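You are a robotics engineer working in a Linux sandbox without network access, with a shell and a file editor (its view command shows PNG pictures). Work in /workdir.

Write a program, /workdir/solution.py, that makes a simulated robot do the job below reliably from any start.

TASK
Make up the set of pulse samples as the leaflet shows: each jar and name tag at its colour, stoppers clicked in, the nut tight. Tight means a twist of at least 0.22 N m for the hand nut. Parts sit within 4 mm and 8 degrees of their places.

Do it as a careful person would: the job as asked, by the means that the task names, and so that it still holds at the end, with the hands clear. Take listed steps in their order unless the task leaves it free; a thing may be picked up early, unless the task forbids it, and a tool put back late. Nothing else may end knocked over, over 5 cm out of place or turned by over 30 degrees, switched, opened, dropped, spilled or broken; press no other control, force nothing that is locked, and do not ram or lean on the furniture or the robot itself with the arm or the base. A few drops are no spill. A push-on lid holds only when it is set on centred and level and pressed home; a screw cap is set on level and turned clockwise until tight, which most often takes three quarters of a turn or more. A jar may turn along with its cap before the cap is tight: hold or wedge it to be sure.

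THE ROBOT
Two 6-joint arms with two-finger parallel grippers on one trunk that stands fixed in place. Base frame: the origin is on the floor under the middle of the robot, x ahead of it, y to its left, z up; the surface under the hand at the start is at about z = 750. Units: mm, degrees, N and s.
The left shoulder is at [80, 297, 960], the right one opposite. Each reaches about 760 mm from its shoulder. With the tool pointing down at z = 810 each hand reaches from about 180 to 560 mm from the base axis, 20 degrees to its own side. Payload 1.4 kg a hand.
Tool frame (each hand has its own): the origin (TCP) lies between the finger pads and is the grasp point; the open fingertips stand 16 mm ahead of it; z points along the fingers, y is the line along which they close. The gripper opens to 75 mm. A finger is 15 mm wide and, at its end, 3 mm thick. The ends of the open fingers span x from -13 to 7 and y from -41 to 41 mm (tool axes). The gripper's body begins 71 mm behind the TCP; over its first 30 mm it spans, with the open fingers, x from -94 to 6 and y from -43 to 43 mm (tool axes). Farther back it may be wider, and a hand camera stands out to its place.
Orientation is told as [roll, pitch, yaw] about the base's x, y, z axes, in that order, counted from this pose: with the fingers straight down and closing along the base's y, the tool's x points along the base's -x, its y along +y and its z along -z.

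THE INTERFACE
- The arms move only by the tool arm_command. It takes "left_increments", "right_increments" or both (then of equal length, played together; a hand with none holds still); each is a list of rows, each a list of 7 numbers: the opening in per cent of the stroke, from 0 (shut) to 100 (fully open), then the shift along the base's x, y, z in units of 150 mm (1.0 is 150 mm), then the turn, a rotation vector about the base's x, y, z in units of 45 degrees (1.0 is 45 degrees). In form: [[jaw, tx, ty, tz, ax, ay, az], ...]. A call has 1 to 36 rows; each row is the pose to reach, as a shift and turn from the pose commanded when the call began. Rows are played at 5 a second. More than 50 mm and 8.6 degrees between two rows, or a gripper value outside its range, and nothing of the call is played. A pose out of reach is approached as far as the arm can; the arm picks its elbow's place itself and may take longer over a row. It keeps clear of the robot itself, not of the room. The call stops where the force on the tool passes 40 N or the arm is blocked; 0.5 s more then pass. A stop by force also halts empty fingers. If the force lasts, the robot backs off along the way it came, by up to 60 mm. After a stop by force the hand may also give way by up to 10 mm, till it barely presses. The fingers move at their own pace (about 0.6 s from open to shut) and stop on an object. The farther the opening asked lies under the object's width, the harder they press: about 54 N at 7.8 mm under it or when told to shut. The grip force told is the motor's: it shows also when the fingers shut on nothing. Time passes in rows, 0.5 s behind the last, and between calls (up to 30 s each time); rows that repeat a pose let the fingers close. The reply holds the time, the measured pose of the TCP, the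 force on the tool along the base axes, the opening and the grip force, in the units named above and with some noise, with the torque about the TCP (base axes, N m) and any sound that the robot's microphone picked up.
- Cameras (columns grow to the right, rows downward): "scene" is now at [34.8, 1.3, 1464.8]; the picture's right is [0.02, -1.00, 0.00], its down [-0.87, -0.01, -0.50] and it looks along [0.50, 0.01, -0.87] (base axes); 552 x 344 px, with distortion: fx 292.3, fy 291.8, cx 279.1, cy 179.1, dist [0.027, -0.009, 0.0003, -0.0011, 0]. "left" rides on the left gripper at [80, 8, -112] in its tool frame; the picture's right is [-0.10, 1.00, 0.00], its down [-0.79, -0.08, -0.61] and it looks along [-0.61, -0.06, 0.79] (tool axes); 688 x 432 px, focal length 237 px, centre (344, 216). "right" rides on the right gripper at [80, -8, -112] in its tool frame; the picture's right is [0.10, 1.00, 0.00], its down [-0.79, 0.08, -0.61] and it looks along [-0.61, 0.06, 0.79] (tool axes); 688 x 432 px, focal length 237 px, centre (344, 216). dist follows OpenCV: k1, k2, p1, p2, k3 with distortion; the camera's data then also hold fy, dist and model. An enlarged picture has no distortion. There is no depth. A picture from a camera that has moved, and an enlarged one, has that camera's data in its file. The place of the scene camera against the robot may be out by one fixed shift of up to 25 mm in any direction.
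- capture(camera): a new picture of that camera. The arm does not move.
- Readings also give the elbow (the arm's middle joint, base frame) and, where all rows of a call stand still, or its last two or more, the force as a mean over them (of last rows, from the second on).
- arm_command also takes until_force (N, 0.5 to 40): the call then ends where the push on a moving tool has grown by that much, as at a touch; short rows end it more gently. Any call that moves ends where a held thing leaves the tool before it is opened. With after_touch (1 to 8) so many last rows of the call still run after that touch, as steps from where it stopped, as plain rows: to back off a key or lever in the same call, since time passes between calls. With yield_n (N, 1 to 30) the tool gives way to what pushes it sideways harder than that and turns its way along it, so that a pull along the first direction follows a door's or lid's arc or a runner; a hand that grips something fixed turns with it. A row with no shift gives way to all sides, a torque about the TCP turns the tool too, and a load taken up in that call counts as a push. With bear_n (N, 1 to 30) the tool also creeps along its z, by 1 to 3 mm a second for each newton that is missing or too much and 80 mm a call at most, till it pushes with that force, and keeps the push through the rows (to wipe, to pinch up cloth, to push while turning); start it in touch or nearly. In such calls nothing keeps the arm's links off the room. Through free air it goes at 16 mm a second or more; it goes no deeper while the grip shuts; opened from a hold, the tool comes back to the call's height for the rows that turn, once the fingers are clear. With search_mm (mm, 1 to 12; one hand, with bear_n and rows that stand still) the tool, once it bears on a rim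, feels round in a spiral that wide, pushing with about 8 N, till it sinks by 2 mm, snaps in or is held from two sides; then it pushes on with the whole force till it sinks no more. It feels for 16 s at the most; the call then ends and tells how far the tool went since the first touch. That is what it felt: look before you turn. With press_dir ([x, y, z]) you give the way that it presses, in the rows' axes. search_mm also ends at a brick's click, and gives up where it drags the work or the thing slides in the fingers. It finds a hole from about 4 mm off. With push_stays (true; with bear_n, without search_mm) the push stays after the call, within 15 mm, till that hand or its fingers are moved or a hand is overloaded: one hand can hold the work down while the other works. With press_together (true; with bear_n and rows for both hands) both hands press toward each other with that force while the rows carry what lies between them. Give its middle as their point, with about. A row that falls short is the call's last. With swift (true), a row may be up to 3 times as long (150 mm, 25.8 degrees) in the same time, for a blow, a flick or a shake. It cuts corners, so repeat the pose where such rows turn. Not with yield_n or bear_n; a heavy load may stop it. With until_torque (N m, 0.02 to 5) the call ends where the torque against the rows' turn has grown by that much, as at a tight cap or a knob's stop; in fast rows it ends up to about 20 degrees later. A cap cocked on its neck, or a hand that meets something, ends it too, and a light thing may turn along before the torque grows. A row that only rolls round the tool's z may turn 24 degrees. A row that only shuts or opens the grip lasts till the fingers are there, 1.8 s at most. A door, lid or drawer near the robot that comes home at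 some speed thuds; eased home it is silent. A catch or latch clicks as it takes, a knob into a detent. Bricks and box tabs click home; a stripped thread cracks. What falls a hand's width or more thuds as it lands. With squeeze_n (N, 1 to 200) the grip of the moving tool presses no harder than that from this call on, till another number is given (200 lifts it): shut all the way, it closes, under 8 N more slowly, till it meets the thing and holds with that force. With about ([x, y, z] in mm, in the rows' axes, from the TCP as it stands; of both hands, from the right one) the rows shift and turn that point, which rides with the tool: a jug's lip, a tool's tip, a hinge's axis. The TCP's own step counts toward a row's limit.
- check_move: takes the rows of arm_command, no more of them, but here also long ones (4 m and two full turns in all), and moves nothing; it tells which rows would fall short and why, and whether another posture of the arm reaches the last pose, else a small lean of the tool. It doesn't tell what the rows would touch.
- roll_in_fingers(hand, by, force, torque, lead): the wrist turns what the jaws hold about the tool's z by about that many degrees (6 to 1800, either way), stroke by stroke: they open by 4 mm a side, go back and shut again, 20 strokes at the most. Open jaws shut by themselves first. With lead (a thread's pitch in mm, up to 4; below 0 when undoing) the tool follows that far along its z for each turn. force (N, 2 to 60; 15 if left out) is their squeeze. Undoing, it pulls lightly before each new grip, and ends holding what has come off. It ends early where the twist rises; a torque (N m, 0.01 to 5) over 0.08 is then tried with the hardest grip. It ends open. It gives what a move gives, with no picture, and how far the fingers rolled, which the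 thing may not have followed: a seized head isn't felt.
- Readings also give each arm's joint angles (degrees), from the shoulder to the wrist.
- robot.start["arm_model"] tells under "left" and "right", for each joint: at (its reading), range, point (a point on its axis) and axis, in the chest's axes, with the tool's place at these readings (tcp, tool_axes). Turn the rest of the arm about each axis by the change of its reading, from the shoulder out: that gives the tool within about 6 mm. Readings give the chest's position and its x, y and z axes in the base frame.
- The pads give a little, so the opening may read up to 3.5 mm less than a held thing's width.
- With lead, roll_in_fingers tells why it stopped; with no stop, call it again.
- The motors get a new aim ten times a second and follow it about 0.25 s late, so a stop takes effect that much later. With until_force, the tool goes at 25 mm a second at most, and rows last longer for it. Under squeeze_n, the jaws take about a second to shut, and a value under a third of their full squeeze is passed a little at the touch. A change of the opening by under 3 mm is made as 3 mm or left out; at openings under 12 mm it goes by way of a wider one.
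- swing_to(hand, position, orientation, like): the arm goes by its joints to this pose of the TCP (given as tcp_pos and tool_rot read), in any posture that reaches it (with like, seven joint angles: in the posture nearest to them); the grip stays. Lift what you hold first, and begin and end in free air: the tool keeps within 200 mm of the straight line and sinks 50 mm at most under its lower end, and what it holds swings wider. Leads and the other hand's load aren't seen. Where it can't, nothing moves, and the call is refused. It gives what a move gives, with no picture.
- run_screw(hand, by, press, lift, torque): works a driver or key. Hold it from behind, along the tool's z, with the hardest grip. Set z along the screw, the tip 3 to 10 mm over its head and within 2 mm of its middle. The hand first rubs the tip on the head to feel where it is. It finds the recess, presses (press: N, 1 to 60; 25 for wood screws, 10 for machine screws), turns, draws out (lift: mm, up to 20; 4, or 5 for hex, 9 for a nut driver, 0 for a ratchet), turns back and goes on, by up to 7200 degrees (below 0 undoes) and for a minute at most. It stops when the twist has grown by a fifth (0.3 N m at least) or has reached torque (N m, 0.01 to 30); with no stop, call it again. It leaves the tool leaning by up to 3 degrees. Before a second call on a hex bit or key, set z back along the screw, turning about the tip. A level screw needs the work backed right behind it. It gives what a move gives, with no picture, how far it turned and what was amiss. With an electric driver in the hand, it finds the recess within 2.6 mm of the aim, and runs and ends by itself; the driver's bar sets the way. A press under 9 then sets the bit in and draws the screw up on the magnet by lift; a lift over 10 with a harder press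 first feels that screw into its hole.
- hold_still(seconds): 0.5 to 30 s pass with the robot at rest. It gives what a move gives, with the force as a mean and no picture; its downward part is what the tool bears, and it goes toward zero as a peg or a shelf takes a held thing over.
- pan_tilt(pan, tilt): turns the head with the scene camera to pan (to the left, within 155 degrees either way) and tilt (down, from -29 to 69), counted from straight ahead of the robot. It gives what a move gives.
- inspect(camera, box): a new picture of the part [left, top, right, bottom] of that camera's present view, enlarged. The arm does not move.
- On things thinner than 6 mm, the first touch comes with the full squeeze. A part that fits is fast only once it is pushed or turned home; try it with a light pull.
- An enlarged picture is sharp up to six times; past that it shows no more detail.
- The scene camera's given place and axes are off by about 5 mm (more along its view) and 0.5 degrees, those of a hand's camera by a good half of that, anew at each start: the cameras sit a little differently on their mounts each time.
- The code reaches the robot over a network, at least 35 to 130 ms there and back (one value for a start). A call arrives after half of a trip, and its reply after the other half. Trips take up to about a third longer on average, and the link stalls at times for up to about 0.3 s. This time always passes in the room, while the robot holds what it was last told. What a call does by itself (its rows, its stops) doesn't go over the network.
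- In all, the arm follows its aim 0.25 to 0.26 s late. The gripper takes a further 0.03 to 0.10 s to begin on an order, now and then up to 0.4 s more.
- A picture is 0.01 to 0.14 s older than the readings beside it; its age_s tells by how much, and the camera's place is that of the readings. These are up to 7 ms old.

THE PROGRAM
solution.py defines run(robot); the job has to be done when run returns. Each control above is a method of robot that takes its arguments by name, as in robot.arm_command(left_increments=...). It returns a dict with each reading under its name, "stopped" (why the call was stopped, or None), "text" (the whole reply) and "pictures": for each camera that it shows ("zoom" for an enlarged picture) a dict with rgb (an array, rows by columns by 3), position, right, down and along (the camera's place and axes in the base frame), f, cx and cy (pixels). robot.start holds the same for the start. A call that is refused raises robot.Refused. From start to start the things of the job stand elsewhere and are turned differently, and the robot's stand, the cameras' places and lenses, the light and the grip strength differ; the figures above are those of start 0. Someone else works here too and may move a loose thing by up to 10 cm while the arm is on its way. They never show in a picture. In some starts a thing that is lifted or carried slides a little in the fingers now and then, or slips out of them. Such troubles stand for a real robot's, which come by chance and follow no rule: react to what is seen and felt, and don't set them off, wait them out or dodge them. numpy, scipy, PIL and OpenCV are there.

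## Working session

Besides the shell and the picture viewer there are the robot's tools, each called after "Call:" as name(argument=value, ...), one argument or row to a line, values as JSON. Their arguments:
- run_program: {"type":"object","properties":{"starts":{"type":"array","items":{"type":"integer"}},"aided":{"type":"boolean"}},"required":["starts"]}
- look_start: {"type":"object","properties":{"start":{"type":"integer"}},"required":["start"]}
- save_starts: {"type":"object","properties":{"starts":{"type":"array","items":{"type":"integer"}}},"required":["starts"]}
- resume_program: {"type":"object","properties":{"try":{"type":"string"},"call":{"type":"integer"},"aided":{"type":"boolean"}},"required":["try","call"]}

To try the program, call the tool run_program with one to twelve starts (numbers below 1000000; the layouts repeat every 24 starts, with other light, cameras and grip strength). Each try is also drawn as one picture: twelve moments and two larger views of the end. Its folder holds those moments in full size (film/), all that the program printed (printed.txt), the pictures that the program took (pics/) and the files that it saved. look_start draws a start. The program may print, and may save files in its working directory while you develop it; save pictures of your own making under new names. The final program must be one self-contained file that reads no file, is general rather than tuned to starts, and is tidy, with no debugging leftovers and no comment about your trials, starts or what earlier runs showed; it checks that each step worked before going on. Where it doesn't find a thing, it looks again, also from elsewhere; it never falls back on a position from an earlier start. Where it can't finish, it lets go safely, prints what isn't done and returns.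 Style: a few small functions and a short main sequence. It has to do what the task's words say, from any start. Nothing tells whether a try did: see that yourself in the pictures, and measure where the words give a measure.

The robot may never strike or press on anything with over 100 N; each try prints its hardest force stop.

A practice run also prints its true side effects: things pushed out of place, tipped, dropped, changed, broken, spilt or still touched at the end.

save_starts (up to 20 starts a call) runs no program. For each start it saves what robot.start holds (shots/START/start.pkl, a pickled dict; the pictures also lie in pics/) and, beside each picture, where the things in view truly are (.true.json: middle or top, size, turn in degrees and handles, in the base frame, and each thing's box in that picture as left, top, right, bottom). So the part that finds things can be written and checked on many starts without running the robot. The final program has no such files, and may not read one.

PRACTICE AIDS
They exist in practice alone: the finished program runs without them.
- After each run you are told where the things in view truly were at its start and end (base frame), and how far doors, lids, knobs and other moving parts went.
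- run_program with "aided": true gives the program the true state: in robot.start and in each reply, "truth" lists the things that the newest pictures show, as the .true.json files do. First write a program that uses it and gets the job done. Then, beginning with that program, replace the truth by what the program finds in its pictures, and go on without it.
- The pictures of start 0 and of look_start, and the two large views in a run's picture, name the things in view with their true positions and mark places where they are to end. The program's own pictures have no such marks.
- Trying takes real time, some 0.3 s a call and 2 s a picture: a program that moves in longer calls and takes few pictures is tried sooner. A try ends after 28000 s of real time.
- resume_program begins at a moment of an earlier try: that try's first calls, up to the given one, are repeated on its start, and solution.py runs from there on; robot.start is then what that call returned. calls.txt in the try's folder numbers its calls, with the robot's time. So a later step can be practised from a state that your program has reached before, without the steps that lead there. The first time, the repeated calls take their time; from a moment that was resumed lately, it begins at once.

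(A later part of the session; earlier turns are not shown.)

```bash
cd /workdir; cat src/f_plan.py src/g_carry.py src/h_nut.py src/i_main.py
```

```text
# ---------------------------------------------------------------- planning

def gripper_points(opening):
    """Points on the outside of the fingers, the gripper's body and its camera, in the tool's frame."""
    points = [(x, side * (opening / 2 + thickness), z) for z in np.linspace(-60, 16, 20) for side in (1, -1)
              for x in np.linspace(max(finger_back(z), -94), 6, int((6 - finger_back(z)) / 9) + 2)
              for thickness in (0, finger_thickness(z))]
    points += [(x, y, -62) for x in np.linspace(-94, 6, 9) for y in np.linspace(-45, 45, 9)]
    points += [(x, y, z) for x in (-94, 8) for y in np.linspace(-45, 45, 7) for z in (-85, -110, -135)]
    points += [(x, y, z) for x, z in ((25, -122), (45, -120), (68, -117), (80, -110), (91, -103), (106, -123))
               for y in (-22, -8, 8, 22)]
    return np.array(points)


def strain(arm, tool):
    """How awkward a pose is for the arm; infinite where it, or the air over it, is out of reach."""
    joints, short = arm.solve(tool)
    if short > 0.1 or (np.minimum(joints - arm.limits[:, 0], arm.limits[:, 1] - joints) < 2 * DEG).any():
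        return np.inf
    above, short = arm.solve(raised(tool, np.clip(865 - tool[2, 3], 25, 45)), joints)
    elbow = min(joints[2], above[2]) / DEG
    if short > 0.1 or elbow < 22:
        return np.inf
    repeats = sum(np.abs(gap(tool, failed) / np.repeat([15, 12 * DEG], 3)).max() < 1 for failed in arm.failures)
    return max(45 - elbow, 0) ** 2 / 10 + (joints[5] / DEG / 60) ** 2 + 6 * repeats


def crowding(solids, points):
    """The cost of how near these points come to the obstacles and the table; infinite if they touch."""
    room = np.r_[distances(solids, points).min(0), points[:, 2].min() - TABLE + 0.5]
    return np.inf if room.min() < 1 else (np.maximum(8 - room, 0) ** 2).sum() / 5


def stance(arm, part, grip, where, solids, points):
    """The cost of holding a part at a pose, and that pose; a round part that stands is turned as suits best."""
    best, free = (np.inf, where), part.round or where[2, 2] < 0.5
    near = solids[distances(solids, np.array([[*where[:2, 3], 0]]))[0] < 200]
    near = near if len(near) else solids[:1]
    facing = arm.heading(where[:3, 3]) - yaw_of(where @ grip @ DOWN)
    sightline = np.linspace(arm.mount[:3, 3], (0, 0, PAD), 14)[:-2]
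    for turn in (0, 15, -15, 30, -30, 45, -45, 60, -60, 80, -80, 100, -100) if free else (0,):
        turned = moved(where, np.r_[np.zeros(5), free * (facing + turn * DEG)])
        cost = crowding(near, apply(turned @ grip, points))
        cost += (distances(near, apply(turned @ grip, sightline)).min(1) <= 0).sum() ** 2
        if cost + (turn / 70) ** 2 < best[0]:
            best = min(best, (cost + strain(arm, turned @ grip), turned), key=lambda entry: entry[0])
    return best


def best_carry(bench, part, start, goal, limit=np.inf):
    """The cheapest way to take a part from one pose to another: (cost, arm, grip, start, goal), or None."""
    solids, points, best = bench.solids(part), gripper_points(part.width + 2 * part.play), None
    for arm in bench.arms:
        for cost, grip in part.grips(arm.side):
            cost, ends = cost * (part.fussy if bench.on_tray(goal) else 1), []
            for where in (goal, start):
                if cost < limit:
                    more, turned = stance(arm, part, grip, where, solids, points)
                    cost, ends = cost + more, [turned] + ends
            if cost < limit:
                limit, best = cost, (cost, arm, grip, *ends)
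    return best


def free_spot(bench, x, y):
    """The roomy place on the table that is nearest to a point."""
    spots = table_grid(TABLE, 4.0)[bench.free(60)]
    return at(*spots[np.linalg.norm(spots[:, :2] - (x, y), axis=1).argmin()])


def rests(bench, part):
    """Places where a part may be set down between two holds."""
    if isinstance(part, Tag):
        slots = [bench.tray @ tag.home for tag in bench.tags]
        return [slot for slot in slots if distances(bench.solids(), raised(slot, 20)[None, :3, 3]).min() > 3]
    if isinstance(part, FallenJar):
        spot = free_spot(bench, 350, np.copysign(350, part.pose[1, 3]))
        return [spot @ at(z=part.foot, yaw=yaw * DEG) for yaw in range(0, 360, 30)]
    return [free_spot(bench, 300, 0), free_spot(bench, 330, np.clip(part.pose[1, 3], -150, 150))] if part.round else []


def plan(bench, part):
    """The next carry for a part: to its place or, where that is awkward, to a rest on the way; None if there is none.

    The place for a fallen jar is one on the table, upright.
    """
    goal = bench.tray @ part.home
    if isinstance(part, FallenJar):
        goal = free_spot(bench, 480, np.copysign(430, part.pose[1, 3])) @ inverse(part.lie)
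    best = best_carry(bench, part, part.pose, goal)
    limit = best[0] - RELAY_COST if best else np.inf
    for rest in rests(bench, part) if limit > 0 else []:
        if np.linalg.norm(gap(rest, part.pose)[:2]) > 50 and np.linalg.norm(gap(rest, goal)[:3]) > 5:
            first = best_carry(bench, part, part.pose, rest, limit)
            second = first and best_carry(bench, part, rest, goal, limit - first[0])
            if second:
                limit, best = first[0] + second[0], first
    return best and best[1:]


# ---------------------------------------------------------------- carrying

def travel(bench, arm, goal, opening=0.0):
    """Takes the tool up, across and down to a pose, no higher than the things under its way call for."""
    for other in bench.arms:
        if other is not arm:
            other.park()
    if arm.parked:
        arm.swing(arm.nearest(raised(goal, 950 - goal[2, 3]), 55))
    points, solids, start = gripper_points(max(opening, arm.width))[::2], bench.solids(), arm.tool()
    if arm.part:
        points, solids = np.r_[points, apply(arm.held, arm.part.underside())], bench.solids(arm.part)
    step, level = gap(start, goal) * [1, 1, 0, 1, 1, 1], min(start[2, 3], goal[2, 3])
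    for share in np.linspace(0, 1, int(np.linalg.norm(step[:2]) / 15 + np.linalg.norm(step[3:]) / 0.15) + 2):
        spots = apply(moved(start, share * step), points)
        tops = np.where(distances(solids, spots * [1, 1, 0]) < 14, solids[:, -1], TABLE)
        level = max(level, start[2, 3] + (np.where(tops > 900, TABLE, tops).max(1) - spots[:, 2]).max() + 26)
    ways = [arm.nearest(raised(end, level - end[2, 3])) for end in (start, goal) if level > end[2, 3] + 2]
    arm.jaw = arm.jaw if arm.part else min(opening / 0.75, 100)
    arm.move(*ways, goal)


def close_up(bench, arm, point, zoom, *subjects):
    """An enlarged picture from a hand camera, which knows what may stand before these parts."""
    view = arm.look(point, zoom)
    view.mind(bench.solids(*subjects), point)
    return view


def sight(bench, arm, part, where, reach):
    """Where the hand camera sees a standing part, within reach of where it is thought to be."""
    view = close_up(bench, arm, apply(where, (0, 0, part.height / 2)), part.zoom, part)
    seen, share = part.spot(view, where, reach)
    if share < part.plain:
        raise Trouble(f"the {part.name} is not where it was")
    return seen


def check_hold(arm, view):
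    """Measures the held part's pose in the tool's frame anew, allowing for a slide between the fingers."""
    part, guess, pads = arm.part, view.tool @ arm.held, view.tool @ at(z=PAD)
    yaw, seen, share = 0.01 if part.round else 3, guess, 0.0
    if part.steady:
        seen, share = part.locate(view, guess, (0.5, 0.5, 0.5, 0.4, 0.1, yaw), guess[None], held=True)
        ray = (guess[:3, 3] - view.eye) / np.linalg.norm(guess[:3, 3] - view.eye)
        seen[:3, 3] -= ray * (ray @ gap(guess, seen)[:3])
    if share < 0.7:
        poses = around(pads, span(12, 2), (0,), span(12, 2), [(0, turn * DEG, 0) for turn in span(15, 3)])
        slid, more = part.locate(view, guess, (3, 1, 3, 1, 3, yaw), poses @ inverse(pads) @ guess, held=True)
        if more > share + 0.1:
            seen, share = slid, more
    if share < 0.45 or arm.width < part.width - 6:
        raise Trouble(f"the {part.name} is not in the hand")
    arm.held = inverse(view.tool) @ seen


def close_in(arm, goal, over):
    """Lines the tool up at a height over a pose and takes it down there."""
    above = withdrawn(goal, over)
    for _ in range(3):
        if np.linalg.norm(gap(arm.tool(), above)[:2]) > 3:
            arm.move(above, pace=10, hold=2)
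            DEBUG("   above", gap(above, arm.tool())[:3])
    arm.move(withdrawn(goal, 1.5), pace=8)
    arm.trim(goal, 2)


def take_hold(bench, arm, part, grip, start):
    """Lowers the open fingers round a part and shuts them; returns where the part was seen."""
    over = part.height + 12 - apply(grip, (6, 0, 16))[2]
    travel(bench, arm, withdrawn(start @ grip, over), part.width + 2 * part.play)
    start = part.pose = sight(bench, arm, part, start, 12)
    for _ in range(3):
        close_in(arm, start @ grip, over - 4)
        arm.descend(start @ grip, part.leeway)
        with suppress(Trouble):  # at this range the part may be hidden
            seen = sight(bench, arm, part, start, 6)
            if np.linalg.norm(gap(start, seen)[:2]) < 7:
                start = part.pose = seen
        arm.descend(start @ grip, part.leeway + 0.7)
        DEBUG("   at grip", gap(start @ grip, arm.tool())[:3])
        if np.linalg.norm(gap(start @ grip, arm.tool())[:2]) < 5 and arm.over(start @ grip) < part.leeway + 2:
            shut(arm, part)
            return start
        arm.move(withdrawn(arm.tool(), over - arm.over(start @ grip)), pace=8, hold=2)
    raise Trouble(f"the fingers do not get down round the {part.name}")


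def shut(arm, part):
    arm.open_to(0)
    if not -5 < arm.width - part.width < 3.5:
        raise Trouble(f"the fingers have not got the {part.name} (opening {arm.width} mm)")


def pick(bench, arm, part, grip, start):
    """Takes hold of a part and lifts it clear."""
    start = take_hold(bench, arm, part, grip, start)
    arm.part, arm.held = part, inverse(arm.tool()) @ start
    arm.held[1, 3] -= apply(arm.held, apply(grip, (0, 0, PAD)))[1]
    arm.move(raised(arm.tool(), 22), pace=7, hold=0)
    if part is bench.bar:
        before = arm.held
        check_hold(arm, arm.look())
        if np.linalg.norm(gap(before, arm.held)[3:]) > 3.5 * DEG:
            raise Trouble("the bar tips in the fingers")


def take_aim(bench, arm, goal):
    """Looks at the held part and at its place in one picture, and returns where that place is seen."""
    part = arm.part
    jar = bench.jars[bench.stoppers.index(part)] if part in bench.stoppers else None
    middle = apply(arm.tool() @ arm.held, np.array([0, 0, -5]) - np.array(part.stand_off) / 2)
    view = close_up(bench, arm, middle, part.aim_zoom, part, jar)
    check_hold(arm, view)
    if not bench.on_tray(goal):
        return goal
    tray, _, count = fit(view, TRAY, bench.tray, (3, 3, 1, 0.15, 0.15, 0.5), (12, 8, 5, 3, 2))
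    DEBUG("   tray", gap(bench.tray, tray) / np.repeat([1, DEG], 3), count)
    if count < 30:
        raise Trouble("the tray is not where it was")
    goal = tray @ inverse(bench.tray) @ goal
    if jar:
        guess = raised(goal, -53)
        seen, share = jar.locate(view, guess, (2, 2, 0.02, 0.1, 0.1, 0.01), around(guess, span(2, 1), span(2, 1)))
        if share > 0.45:
            goal = at(*gap(guess, seen)[:3]) @ goal
    return goal


def hover(arm, mouth):
    """The tool's pose from which the shoulder alone takes the held part down to a pose."""
    joints = arm.solve(mouth @ inverse(arm.held))[0]
    return arm.tool(joints - 8 * arm.dip(joints)[0])


def enter(arm, mouth):
    """Lines the held part up with the mouth of its place and lowers it, rocking it on the rim; True if it went in."""
    arm.trim(mouth, 0.6, angle=3 if arm.part.round else 0.5)
    depth = max(3, arm.part.entry / 6)
    arm.sink(arm.over(mouth) + 2 * depth)
    DEBUG('   sunk', gap(mouth, arm.tool() @ arm.held)[:3], arm.miss(mouth)[:2])
    command = arm.aim + (arm.bearing(arm.joints, 2) - arm.bearing(arm.joints)) * arm.WRIST
    heights = [np.inf] * 3
    while -depth < arm.over(mouth) < max(heights[-3:]) - 1 and len(heights) < 9:
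        heights.append(arm.over(mouth))
        arm.rock(command, 3.5, 24)
        DEBUG('   rocked', gap(mouth, arm.tool() @ arm.held)[:3], arm.miss(mouth)[:2])
        command = command + arm.nudge(arm.miss(mouth)) + arm.dip(arm.joints)[0]
    return arm.over(mouth) < -depth


def seat(arm, goal, within):
    """Lowers the held part onto its seat, rocking it where it sticks; True if it got there."""
    for depth in (3, 6, 9):
        path = arm.route([raised(goal, -depth) @ inverse(arm.held)], 4)
        arm.follow(path, free=False)
        DEBUG('   lowered', gap(goal, arm.tool() @ arm.held)[:3])
        if arm.over(goal) > within:
            arm.rock(np.where(arm.WRIST, arm.bearing(path[-1]), arm.aim), 2.5, 14)
            DEBUG('   rocked', gap(goal, arm.tool() @ arm.held)[:3])
        if arm.over(goal) < within:
            return True
    return False


def click(arm):
    """Presses the held stopper harder and harder; True once it is heard to snap in."""
    for force in (14, 20, 26, 32):
        if "snap" not in arm.heard:
            arm.press(force)
            DEBUG('   pressed', force, arm.heard, arm.tool()[:3, 3])
    return "snap" in arm.heard


def let_go(arm, part):
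    """Opens the fingers round a part and lifts them clear of it."""
    arm.part, arm.held = None, np.eye(4)
    arm.open_to(part.width + 2 * part.play)
    arm.move(arm.nearest(withdrawn(arm.tool(), part.height + 12 - part.waist)), pace=9, hold=2)


def put(bench, arm, goal):
    """Carries the held part to a pose and works it into its seat there; returns where that seat is seen."""
    part = arm.part
    entry, stand_off = (part.entry, part.stand_off) if part in bench.tags or bench.on_tray(goal) else (0, (0, 0, 0))
    travel(bench, arm, hover(arm, raised(goal, entry) @ at(*stand_off)))
    for ahead, aside in ((0, 0), (0, 0), (-1.5, 0), (1.5, 0), (-3, 0), (0, 2), (0, -2)):
        aim = take_aim(bench, arm, goal)
        mouth = at(*apply(at(yaw=arm.heading(aim[:3, 3])), (ahead - part.creep, aside, entry))) @ aim
        error = gap(arm.tool(), hover(arm, mouth))
        DEBUG('   hover error', error[:3], error[3:] / DEG)
        if np.linalg.norm(error[:3]) > 6 or np.linalg.norm(error[3:5]) > 2.5 * DEG:
            arm.move(hover(arm, mouth), pace=8)
        seated = (not entry or enter(arm, mouth)) and seat(arm, aim, part.slack)
        if seated and (not (isinstance(part, Stopper) and entry) or click(arm)) or "snap" in arm.heard:
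            return aim
        arm.move(raised(arm.tool(), 4 - arm.over(mouth)), hover(arm, raised(aim, entry) @ at(*stand_off)), pace=6)
    raise Trouble(f"the {part.name} does not go in")


def carry(bench, part, arm, grip, start, goal):
    """Takes a part to a pose and checks that it stands there; where that fails, the part is put back."""
    DEBUG(part.name, arm.name, 'tilt', round(np.degrees(np.arccos(-grip[2, 2]))), start[:3, 3], '->', goal[:3, 3])
    arm.heard, part.handled = "", True
    try:
        pick(bench, arm, part, grip, start)
        part.pose = put(bench, arm, goal)
    except bench.setbacks as trouble:
        DEBUG("FAILED", trouble)
        arm.failures.append((goal if arm.part else start) @ grip)
        if arm.part and arm.width > part.width - 6 and "snap" not in arm.heard:
            put(bench, arm, part.pose)
        raise
    finally:
        part.done = "snap" in arm.heard
        let_go(arm, part)
    if isinstance(part, FallenJar) and goal[2, 2] < 0.5:
        part, upright = part.jar, part.pose @ part.lie
        part.fallen, part.pose = None, at(*upright[:3, 3], arm.heading(upright[:3, 3]))
    if not part.done:
        part.pose = seen = sight(bench, arm, part, part.pose, 4 if bench.on_tray(goal) else 10)
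        DEBUG("   rests", gap(bench.tray @ part.home if bench.on_tray(goal) else goal, seen)[:3])
        part.done = np.linalg.norm(gap(bench.tray @ part.home, seen)[:3]) < 7


# ---------------------------------------------------------------- tightening

def sweep(arm, grip, where):
    """The headings, in clockwise order, from which an arm can hold the nut on its post."""
    headings = arm.heading(where[:3, 3]) + np.radians(range(90, -91, -10))
    return [heading for heading in headings if strain(arm, at(*where[:3, 3], heading) @ grip) < 9]


def wind(arm, grip, where, heading, step, **options):
    """Takes the tool round the upright axis of a pose to a heading, by step degrees a row."""
    first, path, joints = yaw_of(arm.tool() @ inverse(grip)), [], arm.joints
    for turn in np.linspace(first, heading, int(abs(heading - first) / (step * DEG)) + 2)[1:]:
        joints = arm.solve(at(*where[:3, 3], turn) @ grip, joints)[0]
        path.append(joints)
    return arm.follow(path, **options)


def wring(arm, grip, where, first):
    """Turns on in small steps from a heading; returns the wrist's twist once that is well over the one asked for."""
    for heading in first - np.radians(range(6, 60, 3)):
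        twist = wind(arm, grip, where, heading, 1, free=False)[arm.name + "_wrist_torque"][2]
        DEBUG('   wring', round((first - heading) / DEG), twist)
        if twist > 2.3 * TIGHT:
            return twist
    return None


def run_down(bench, arm, grip, first, last):
    """Turns the nut stroke by stroke; returns the twist at which it is tight on the bar."""
    nut, resisted, twist = bench.nut, False, None
    where = take_hold(bench, arm, nut, grip, at(*nut.pose[:3, 3], first))
    for _ in range(int(3600 * DEG / (first - last)) + 4):
        if resisted:
            twist, resisted = wring(arm, grip, where, first), False
        else:
            resisted = wind(arm, grip, raised(where, -1), last, 8, free=False, until_torque=1.5 * TIGHT)["stopped"]
        where = raised(where, PITCH * (yaw_of(arm.tool() @ inverse(grip)) - first) / (360 * DEG))
        DEBUG('   stroke', round(yaw_of(arm.tool() @ inverse(grip)) / DEG), [0], gap(where, arm.tool() @ inverse(grip))[:3])
        arm.open_to(nut.width + 2 * nut.play)
        wind(arm, grip, raised(where, 1), first, 8)
        view = close_up(bench, arm, apply(where, (0, 0, nut.height / 2)), nut.zoom, nut)
        seen, share = nut.locate(view, where, (0.5, 0.5, 3, 1, 1, 0.01), around(where, zs=span(4, 1)))
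        if share > 0.5:
            where = raised(where, 0.6 * gap(where, seen)[2])
        nut.home = at(z=where[2, 3] - TRAY_TOP)
        DEBUG('   height', where[2, 3] - TRAY_TOP - BAR_TOP)
        if twist and where[2, 3] > TRAY_TOP + BAR_TOP + 3:
            raise Trouble("the nut jams over the bar")
        if twist:
            return twist
        shut(arm, nut)
    raise Trouble("the nut does not get tight")


def tighten(bench):
    """Screws the nut down with the arm that can turn it farthest."""
    grip = bench.nut.grip(15)
    sweeps = [(arm, sweep(arm, grip, bench.nut.pose)) for arm in bench.arms]
    arm, headings = max(sweeps, key=lambda entry: len(entry[1]))
    if len(headings) < 4:
        raise Trouble("no hand can turn the nut")
    try:
        return run_down(bench, arm, grip, headings[0], headings[-1])
    finally:
        let_go(arm, bench.nut)


# ---------------------------------------------------------------- the job

def prepare(bench):
    """Finds the tray and the parts, and calibrates both arms."""
    bench.survey()
    tray = bench.tray
    for arm in bench.arms:
        calibrate(arm, tray)
    bench.survey()
    if np.linalg.norm(gap(tray, bench.tray)[:3]) > 4:
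        raise Trouble("the tray has been moved")


def line_up(bench, parts):
    """The parts still to be fitted, the nearest round ones first; the stoppers, all alike, are dealt out likewise."""
    def remoteness(where):
        return np.inf if where is None else min(np.linalg.norm(where[:2, 3] - arm.points[0, :2]) for arm in bench.arms)

    todo = [part for part in parts if not part.done]
    if parts is bench.stoppers:
        for part, where in zip(todo[::-1], sorted((part.pose for part in todo), key=remoteness)):
            part.pose = where
    return sorted(todo, key=lambda part: remoteness(part.pose) if part.round else 0)


def fit_next(bench, parts):
    """Fits the first of these parts that a hand can get at, by way of rests where need be."""
    if bench.lost():
        bench.look_around()
    for part in line_up(bench, parts):
        for _ in range(5):
            thing = part.fallen or part
            way = thing.pose is not None and plan(bench, thing)
            if not way:
                break
            carry(bench, thing, *way)
            if part.done:
                return
    raise Trouble("not found or not in reach: " + ", ".join(part.name for part in parts if not part.done))


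def persist(bench, step, *arguments):
    """Does a step; after a failure it looks over the bench anew and tries again."""
    for attempt in range(6):
        try:
            if attempt:
                bench.survey()
            return step(bench, *arguments)
        except bench.setbacks as trouble:
            print("Setback:", trouble)
            DEBUG("SETBACK", trouble)
    raise Trouble("too many setbacks")


def assemble(bench):
    """The leaflet's steps, in their order."""
    for parts in (bench.jars, bench.stoppers, bench.tags, [bench.bar], [bench.nut]):
        while not all(part.done for part in parts):
            persist(bench, fit_next, parts)
    twist = persist(bench, tighten)
    print(f"The set is made up; the wrist read {twist:.2f} N m against the nut.")


def run(robot):
    bench = Bench(robot)
    try:
        persist(bench, prepare)
        assemble(bench)
    except Trouble:
        print("Not done:", ", ".join([part.name for part in bench.parts if not part.done] + ["tightening the nut"]))
    for arm in bench.arms:
        with suppress(*bench.setbacks):
            arm.park()
```

```bash
cd /workdir; cat src/a_base.py src/c_arm.py
```

```text
"""Makes up the pulse sample set: jars, stoppers, name tags, keeper bar and hand nut.

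Lengths are in mm and poses are 4x4 matrices. The pose of a part is that of the middle of its foot.
Each arm is calibrated by looking at the tray, and every grasp and fit is steered by its hand camera.
"""
from contextlib import suppress

import cv2
import numpy as np
from scipy.optimize import least_squares

TABLE = 750.0
TRAY_TOP = 769.5
COLOURS = ("black", "red", "green", "yellow", "white", "orange")
POCKET_Y = dict(zip(COLOURS, (182.0, 116.0, 50.0, -50.0, -116.0, -182.0)))
SLOT_X, SLOT_FLOOR, POCKET_FLOOR, BAR_TOP = -46.0, -12.0, -12.0, 64.0
RGB = dict(black=(52, 53, 55), red=(150, 50, 46), green=(62, 128, 62), yellow=(185, 152, 32),
           white=(195, 195, 190), orange=(190, 95, 35), wood=(165, 130, 72), flank=(100, 80, 38),
           mat=(85, 103, 91), slot=(55, 38, 15), brown=(92, 66, 56), finger=(35, 35, 35))
PAD = 10.0  # the spot of the pads that is laid on a part lies this far ahead of the TCP
REACH = 750.0  # no hand gets at a part that stands farther from its shoulder
RELAY_COST = 10.0  # what setting a part down on its way costs in a plan
TIGHT, PITCH = 0.22, 1.25  # N m; mm a turn
DOWN = np.diag([-1.0, 1.0, -1.0, 1.0])
DEG = np.pi / 180


def DEBUG(*a):
    print(*a)


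class Trouble(Exception):
    """A step that did not work."""


# ---------------------------------------------------------------- geometry

def pose(shift=(0, 0, 0), turn=(0, 0, 0)):
    """The pose with this shift and rotation vector."""
    result = np.eye(4)
    result[:3, :3] = cv2.Rodrigues(np.array(turn, float))[0]
    result[:3, 3] = shift
    return result


def at(x=0.0, y=0.0, z=0.0, yaw=0.0):
    return pose((x, y, z), (0, 0, yaw))


def rotvec(matrix):
    r = matrix[:3, :3]
    axis = np.array([r[2, 1] - r[1, 2], r[0, 2] - r[2, 0], r[1, 0] - r[0, 1]]) / 2
    sine = np.linalg.norm(axis)
    return axis * np.arctan2(sine, (np.trace(r) - 1) / 2) / max(sine, 1e-12)


def yaw_of(matrix):
    return np.arctan2(matrix[1, 0], matrix[0, 0])


def inverse(matrix):
    return np.linalg.inv(matrix)


def apply(matrix, points):
    return np.asarray(points, float) @ matrix[:3, :3].T + matrix[:3, 3]


def gap(start, goal):
    """The shift and rotation vector that lead from one pose to another, in the outer frame."""
    return np.r_[goal[:3, 3] - start[:3, 3], rotvec(goal[:3, :3] @ start[:3, :3].T)]


def moved(start, step):
    result = pose(start[:3, 3] + step[:3], step[3:])
    result[:3, :3] = result[:3, :3] @ start[:3, :3]
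    return result


def raised(matrix, height):
    return at(z=height) @ matrix


def withdrawn(tool, height):
    """A tool pose raised within the plane of its fingers, so that they keep clear of what lies between them."""
    way = np.array([0, 0, 1]) - tool[2, 1] * tool[:3, 1]
    return pose(way * height / way[2]) @ tool


def frame(axes, origin):
    """The pose whose axes come nearest to these three rounded ones."""
    u, _, v = np.linalg.svd(np.transpose(axes))
    result = pose(origin)
    result[:3, :3] = u @ v
    return result


def to_angles(matrix):
    r = matrix @ DOWN
    return np.degrees([np.arctan2(r[2, 1], r[2, 2]), -np.arcsin(r[2, 0]), yaw_of(r)])


def pointing(position, heading, tilt):
    """A tool pose whose fingers point down, tilted forward along the heading."""
    return at(*position, heading) @ pose(turn=(0, -tilt, 0)) @ DOWN


def solid(where, half_x, half_y, radius, top):
    """An obstacle: an upright block with round corners that reaches up to top over a pose."""
    return [*where[:2, 3], yaw_of(where), half_x, half_y, radius, where[2, 3] + top]


def distances(solids, points):
    """The distance of each point (rows) from each obstacle (columns); below zero inside it."""
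    x, y, yaw, half_x, half_y, radius, top = np.transpose(solids)
    dx, dy = points[:, :1] - x, points[:, 1:2] - y
    beside = np.hypot(np.maximum(np.abs(dx * np.cos(yaw) + dy * np.sin(yaw)) - half_x, 0),
                      np.maximum(np.abs(dy * np.cos(yaw) - dx * np.sin(yaw)) - half_y, 0)) - radius
    return np.maximum(beside, points[:, 2:] - top)


# ---------------------------------------------------------------- an arm

class Arm:
    """One arm: its chain of joints, the errors of that chain, and moves that allow for the joints' friction."""

    JOINTS = [0, 1, 3, 4, 5, 6]
    # How far off each may be: base shift and turn, joint zeros, tool shift and turn, and the joints' play.
    DOUBT = np.r_[25, 25, 10, np.radians([0.6, 1.2, 0.1, 3, 1, 1, 3, 3, 3]), 1, 1, 1,
                  np.radians([0.3, 0.3, 0.3] + [0.04] * 6)]
    PLAY = np.radians([0.14, 0.04, 0.03, 0.06, 0.07, 0.09])
    SAG = np.radians([0, 0.37, 0, 0.72, 0, 0])  # how far each link droops when it is held out level
    STIFFNESS = np.array([80, 80, 80, 10, 10, 10]) * 1e3  # N mm / rad
    WRIST = np.array([0, 0, 0, 1, 1, 1])

    def __init__(self, robot, name):
        self.robot, self.name, self.side = robot, name, 1 if name == "left" else -1
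        model = robot.start["arm_model"][name]
        chest = frame(robot.start["chest axes"], robot.start["chest position"])
        self.zero = np.radians(model["at"])[self.JOINTS]
        self.limits = np.radians(np.add(model["range"], [3, -3]))[self.JOINTS]
        self.points = apply(chest, model["point"])[self.JOINTS]
        axes = np.array(model["axis"])[self.JOINTS] @ chest[:3, :3].T
        self.axes = axes / np.linalg.norm(axes, axis=1)[:, None]
        self.home = chest @ frame(model["tool_axes"], model["tcp"])
        self.read_mount = inverse(self.home) @ camera_pose(robot.start["pictures"][name])
        self.mount = self.read_mount
        self.errors, self.sightings = np.zeros(len(self.DOUBT)), []
        self.friction = np.radians([[0.45, 1.2, 1.0, 0.75, 0.65, 0.65], [0.45, 1.5, 1.2, 0.7, 0.65, 0.65]])
        self.way, self.jaw, self.parked, self.balance = np.zeros(6), 100.0, False, 0.0
        self.part, self.held = None, np.eye(4)  # the part in the hand, and its pose in the tool's frame
        self.heard, self.failures = "", []  # the sounds of this carry; the tool's poses at which a step has failed
        self.note(robot.start)
        self.aim = self.joints

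    def chain(self, joints):
        """The pose that the robot reads at these joint angles, and its Jacobian."""
        link, axes, points = np.eye(4), [], []
        for axis, point, angle in zip(self.axes, self.points, joints - self.zero):
            axes.append(link[:3, :3] @ axis)
            points.append(apply(link, point))
            step = pose(turn=axis * angle)
            step[:3, 3] = point - step[:3, :3] @ point
            link = link @ step
        link = link @ self.home
        return link, np.r_[np.cross(axes, link[:3, 3] - np.array(points)).T, np.transpose(axes)]

    def corrections(self, errors, way):
        shoulder = pose(self.points[0])
        return (shoulder @ pose(errors[:3], errors[3:6]) @ inverse(shoulder),
                errors[6:12] - (self.PLAY + errors[18:]) * way, pose(errors[12:15], errors[15:18]))

    def sag(self, joints):
        return self.SAG * np.sin(np.cumsum(joints) - joints[0])

    def tool(self, joints=None, way=None, errors=None):
        """Where the tool truly is, as far as the calibration knows."""
        joints = self.joints if joints is None else joints
        base, zeros, flange = self.corrections(self.errors if errors is None else errors,
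                                               self.way if way is None else way)
        return base @ self.chain(joints + zeros + self.sag(joints))[0] @ flange

    def solve(self, goal, joints=None):
        """The joint readings that bring the tool truly to a pose, and how far they fall short (mm)."""
        base, zeros, flange = self.corrections(self.errors, self.way)
        if joints is None:
            joints = np.r_[-self.side * self.heading(goal[:3, 3]), np.radians([45, 65, 55, 90, 0])]
        goal, weight = inverse(base) @ goal @ inverse(flange), np.repeat([1, 200], 3)
        for _ in range(25):
            now, jacobian = self.chain(joints + zeros + self.sag(joints))
            error, jacobian = gap(now, goal) * weight, jacobian * weight[:, None]
            if np.abs(error).max() < 0.005:
                break
            step = np.linalg.solve(jacobian.T @ jacobian + 4 * np.eye(6), jacobian.T @ error)
            joints = np.clip(joints + step / max(1, np.abs(step).max() / 0.5), *self.limits.T)
        return joints, np.abs(error).max()

    def nearest(self, goal, bend=30):
        """This pose, drawn toward the shoulder as far as it takes to bend the elbow by so many degrees."""
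        for _ in range(20):
            joints, short = self.solve(goal)
            if short < 0.1 and joints[2] > bend * DEG:
                break
            heading = self.heading(goal[:3, 3])
            goal = at(-8 * np.cos(heading), -8 * np.sin(heading)) @ goal
        return goal

    def heading(self, point):
        return np.arctan2(point[1] - self.points[0, 1], point[0] - self.points[0, 0])

    def note(self, reply):
        """Takes in the readings of a reply."""
        joints = np.radians(reply[self.name + "_joint angles"])[self.JOINTS]
        read, jacobian = self.chain(joints)
        self.joints = joints + np.linalg.pinv(jacobian[:3]) @ (reply[self.name + "_tcp_pos"] - read[:3, 3])
        self.width = reply[self.name + "_width"]
        self.heard += str(reply.get("heard") or "")

    def play(self, commands, jaws=None, **options):
        """Plays commanded joint angles, one row each, and returns the last reply.

        The straighter the elbow, the slower it has to move for the tool to stay where it is read.
        """
        rows, last = [], self.aim
        for joints, jaw in zip(commands, jaws or [self.jaw] * len(commands)):
            step = gap(self.chain(last)[0], self.chain(joints)[0])
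            count = int(max(np.linalg.norm(step[:3]) / 44, np.linalg.norm(step[3:]) / (8.2 * DEG),
                            abs(joints[2] - last[2]) / (joints[2] * last[2]) * 12)) + 1
            rows += [(last + (joints - last) * (k + 1) / count, jaw) for k in range(count)]
            last = joints
        self.parked = False
        for first in range(0, len(rows), 36):
            start, units = self.chain(self.aim)[0], np.repeat([150, 45 * DEG], 3)
            steps = [[float(jaw), *(gap(start, self.chain(joints)[0]) / units).tolist()]
                     for joints, jaw in rows[first:first + 36]]
            reply = self.robot.arm_command(**{self.name + "_increments": steps}, **options)
            self.note(reply)
            self.aim, self.jaw = rows[first:first + 36][-1]
            if reply["stopped"] or "out of reach" in reply["text"]:
                self.swing(self.tool(), self.joints)
                if "until_torque" not in options:
                    raise Trouble(f"a move of the {self.name} arm fell short: {reply['stopped'] or 'out of reach'}")
                break
        return reply

    def shifts(self, joints):
        """How the turn of each joint shifts the part in the hand, or else the tool."""
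        tool, jacobian = self.chain(joints)
        return jacobian[:3] + np.cross(jacobian[3:].T, tool[:3, :3] @ self.held[:3, 3]).T

    def bearing(self, joints, push=0.0):
        """The command at which the arm rests at these joint angles, carries its load and pushes down (N)."""
        load = self.part.weight if self.part else 0.0
        return (joints + (self.friction[0] - self.friction[1]) / 2 * (1 - self.WRIST)
                + self.shifts(joints)[2] * (load - push) / self.STIFFNESS)

    def follow(self, path, hold=4, free=True, **options):
        """Leads the joints along a path, each commanded ahead by what its friction will take."""
        commands, last, push = [], self.joints, np.zeros(6)
        for joints in path:
            push = np.clip(push + (joints - last) / (0.08 * DEG), -1, 1)
            self.way = np.clip(self.way + (joints - last) / self.PLAY, -1, 1)
            commands.append(self.bearing(joints) + push * self.friction.mean(0))
            last = joints
        before = self.joints
        reply = self.play(commands + commands[-1:] * hold, **options)
        if free and hold >= 3 and not reply["stopped"]:
            short = np.clip((last - self.joints) * push, -0.6 * DEG, 0.6 * DEG) * (np.abs(last - before) > 0.4 * DEG)
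            self.friction = np.maximum(self.friction + 0.2 * short * [push == 1, push == -1], 0.1 * DEG)
        return reply

    def route(self, goals, pace):
        """Joint angles along straight lines through the goals, easing in and out of each."""
        path, start, joints = [], self.tool(), self.joints
        for goal in goals:
            step = gap(start, goal)
            turn = np.abs(self.solve(goal, joints)[0] - joints).max()
            count = int(max(np.linalg.norm(step[:3]), 5 * max(turn, np.linalg.norm(step[3:])) / DEG) / pace) + 1
            for share in np.arange(1, count + 1) / count:
                eased = 0.5 * share + 0.25 * (1 - np.cos(np.pi * share))
                joints, short = self.solve(moved(start, step * eased), joints)
                path.append(joints)
            path += [joints] * (2 if goal is not goals[-1] else 0)
            if short > 8:
                raise Trouble(f"the {self.name} arm cannot reach {goal[:3, 3].round()}")
            start = goal
        return path

    def move(self, *goals, pace=25.0, **options):
        """Takes the tool through these poses, by about pace mm a row."""
        return self.follow(self.route(goals, pace), **options)

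    def rock(self, command, strength=2.0, rows=18):
        """Rocks the wrist round a command, less and less, which frees it of its friction."""
        wave = np.sign(np.sin((np.arange(rows)[:, None] + [0, 0, 0, 0.5, 1.5, 0.5]) * np.pi / 2))
        size = np.linspace(strength, 0.5, rows)[:, None] * self.friction.mean(0) * self.WRIST
        self.way = self.way * (1 - self.WRIST)
        self.play([*(command + wave * size), command])

    def dip(self, joints):
        """The turn of the shoulder that lowers the tool by a millimetre, and the shift that this gives."""
        shift = self.shifts(joints)[:, 1]
        return np.eye(6)[1] / -shift[2], shift / -shift[2]

    def sink(self, depth):
        """Lowers the tool by the shoulder alone, which keeps it on a known path."""
        turn = self.dip(self.joints)[0]
        command = self.bearing(self.joints + turn * depth) + np.sign(turn) * self.friction.mean(0)
        step = (command - self.aim) * (1 - self.WRIST)
        self.play([self.aim + step * min(k / 7, 1) for k in range(2, 11)])

    def over(self, goal):
        """How far the held part, or else the tool, is over a pose."""
        return (self.tool() @ self.held)[2, 3] - goal[2, 3]

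    def miss(self, goal):
        """The shift (x, y) and turn by which the shoulder alone would miss a pose with the held part or the tool."""
        error = gap(self.tool() @ self.held, goal)
        return np.r_[(error[:3] + self.dip(self.joints)[1] * error[2])[:2], error[5]]

    def nudge(self, miss):
        """The turns of the wrist that make up for a miss, with that of the shoulder that keeps the height."""
        shifts, (turn, slope) = self.shifts(self.joints)[:, 3:], self.dip(self.joints)
        effect = np.r_[(shifts + np.outer(slope, shifts[2]))[:2], self.chain(self.joints)[1][5:, 3:]]
        step = np.linalg.solve(effect, miss)
        return np.r_[0, 0, 0, step] + turn * (shifts[2] @ step)

    def trim(self, goal, within, angle=3.0):
        """Turns the wrist till the miss of a pose is small."""
        command = self.bearing(self.joints)
        for k in range(4):
            miss = self.miss(goal)
            DEBUG(f'      trim {k} {miss[:2]} {self.over(goal):.1f} {miss[2]/DEG:.2f}')
            if np.linalg.norm(miss[:2]) < within and abs(miss[2]) < angle * DEG:
                break
            command = command + self.nudge(miss) * self.WRIST * (0.8 if k else 1)
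            self.rock(command)

    def descend(self, goal, within):
        """Sinks to the height of a pose, asking for more each time that friction leaves it short."""
        extra = 0.0
        for _ in range(3):
            if self.over(goal) > within and extra < 5:
                self.sink(self.over(goal) + extra)
                extra += 0.7 * self.over(goal)
                DEBUG(f'      descend {self.over(goal):.1f}')

    def press(self, force):
        """Pushes straight down with a force (N) on what the hand bears on, and eases off again."""
        self.play([self.bearing(self.joints, force * share) for share in (0.25, 0.5, 0.75, 1, 1, 1, 1, 0.5, 0.1)])

    def open_to(self, width, **options):
        """Sets the fingers to an opening (mm) while the arm stays where it is."""
        return self.play([self.bearing(self.joints)] * 4, [np.clip(width / 0.75, 0, 100)] * 4, **options)

    def swing(self, goal, like=None):
        """A quick move through free air, after which the commanded pose is known again."""
        joints = self.solve(goal, like)[0]
        command = self.chain(joints)[0]
        self.note(self.robot.swing_to(hand=self.name, position=command[:3, 3].tolist(),
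                                      orientation=to_angles(command).tolist(),
                                      like=np.insert(joints / DEG, 2, 0).tolist()))
        self.aim, self.parked = joints, False

    def park(self):
        """Takes the hand up and out to its side, clear of the work and of the scene camera's view."""
        if not self.parked:
            here = self.tool()
            if here[2, 3] < 910:
                self.move(self.nearest(raised(here, 920 - here[2, 3]), 50), hold=0)
            self.swing(pointing((60, 500 * self.side, 990), 85 * DEG * self.side, 0))
            self.parked = True

    def look(self, point=None, zoom=1.0):
        """A picture from the hand camera, enlarged around a point if one is given."""
        if point is None:
            picture = self.robot.capture(camera=self.name)["pictures"][self.name]
            self.balance = balance_of(picture)
        else:
            picture = enlarge(self.robot, self.name, apply(inverse(self.tool() @ self.mount), point), zoom)
        read, jacobian = self.chain(self.joints)
        shown = camera_pose(picture) @ inverse(self.read_mount)
        self.joints = self.joints + np.linalg.solve(jacobian, gap(read, shown))
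        return View(picture, self.tool() @ self.mount, self.balance, self.tool(), self.width)

    def find_fingers(self):
        """Learns where the camera sits from its picture of the open fingers; True if they were clear."""
        view = self.look(apply(self.tool(), (0, 0, -10)), 2.6)
        bare = View(view.lens, self.read_mount)
        guess = np.eye(4)
        for reaches in ((26, 18, 12), (8, 5, 3, 3)):
            guess, share, _ = fit(bare, finger_outline(), guess, (6, 6, 6, 0.2, 0.2, 0.2), reaches)
        if share > 0.6:
            self.mount = inverse(guess) @ self.read_mount
        return share > 0.6

    def learn(self, camera):
        """Fits the arm's errors anew, with one more true pose of its camera."""
        self.sightings.append((self.joints, self.way, camera))

        def misfit(errors):
            gaps = [gap(self.tool(joints, way, errors) @ self.mount, seen) for joints, way, seen in self.sightings]
            return np.r_[(gaps / np.repeat([0.7, 0.17 * DEG], 3)).ravel(), errors / self.DOUBT]

        self.errors = least_squares(misfit, self.errors, x_scale=self.DOUBT, max_nfev=8).x


def calibrate(arm, tray):
    """Looks at the tray from a range of postures and learns the arm's errors from it."""
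    # The tool's place before the tray's middle (x, y to the arm's side, z), its heading, tilt and lean.
    stands = ((-110, 140, 170, 0, 0, 0), (-60, 200, 135, -35, 5, 12), (-110, 30, 130, 0, 20, -15),
              (-20, 40, 150, -35, 25, 0), (-150, 190, 120, 10, -8, -12), (-10, 170, 125, -50, 12, -10),
              (-70, -20, 125, 20, 22, 12), (-70, 120, 115, 25, 10, 0))
    fingers, arm.sightings = False, []
    for x, y, z, heading, tilt, lean in stands:
        place = apply(tray, (x, y * arm.side, z))
        goal = pointing(place, heading * DEG * arm.side, tilt * DEG) @ pose(turn=(lean * DEG * arm.side, 0, 0))
        if arm.solve(goal)[1] > 0.1:
            continue
        if not fingers:
            arm.swing(goal)
            arm.open_to(75)
            fingers = arm.find_fingers()
            arm.jaw = 0
        arm.move(goal, hold=5)
        view = arm.look()
        guess = swivel(view, TRAY, tray, 9 if not arm.sightings else 3)
        seen, share, count = fit(view, TRAY, guess, (30, 30, 30, 6, 6, 6), (8, 6, 4, 3, 2, 2))
        if share > 0.55 and count > 200:
            arm.learn(tray @ inverse(seen) @ view.camera)
    arm.park()
    if not fingers or len(arm.sightings) < 4:
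        raise Trouble(f"the {arm.name} hand camera cannot make out its fingers and the tray")
```

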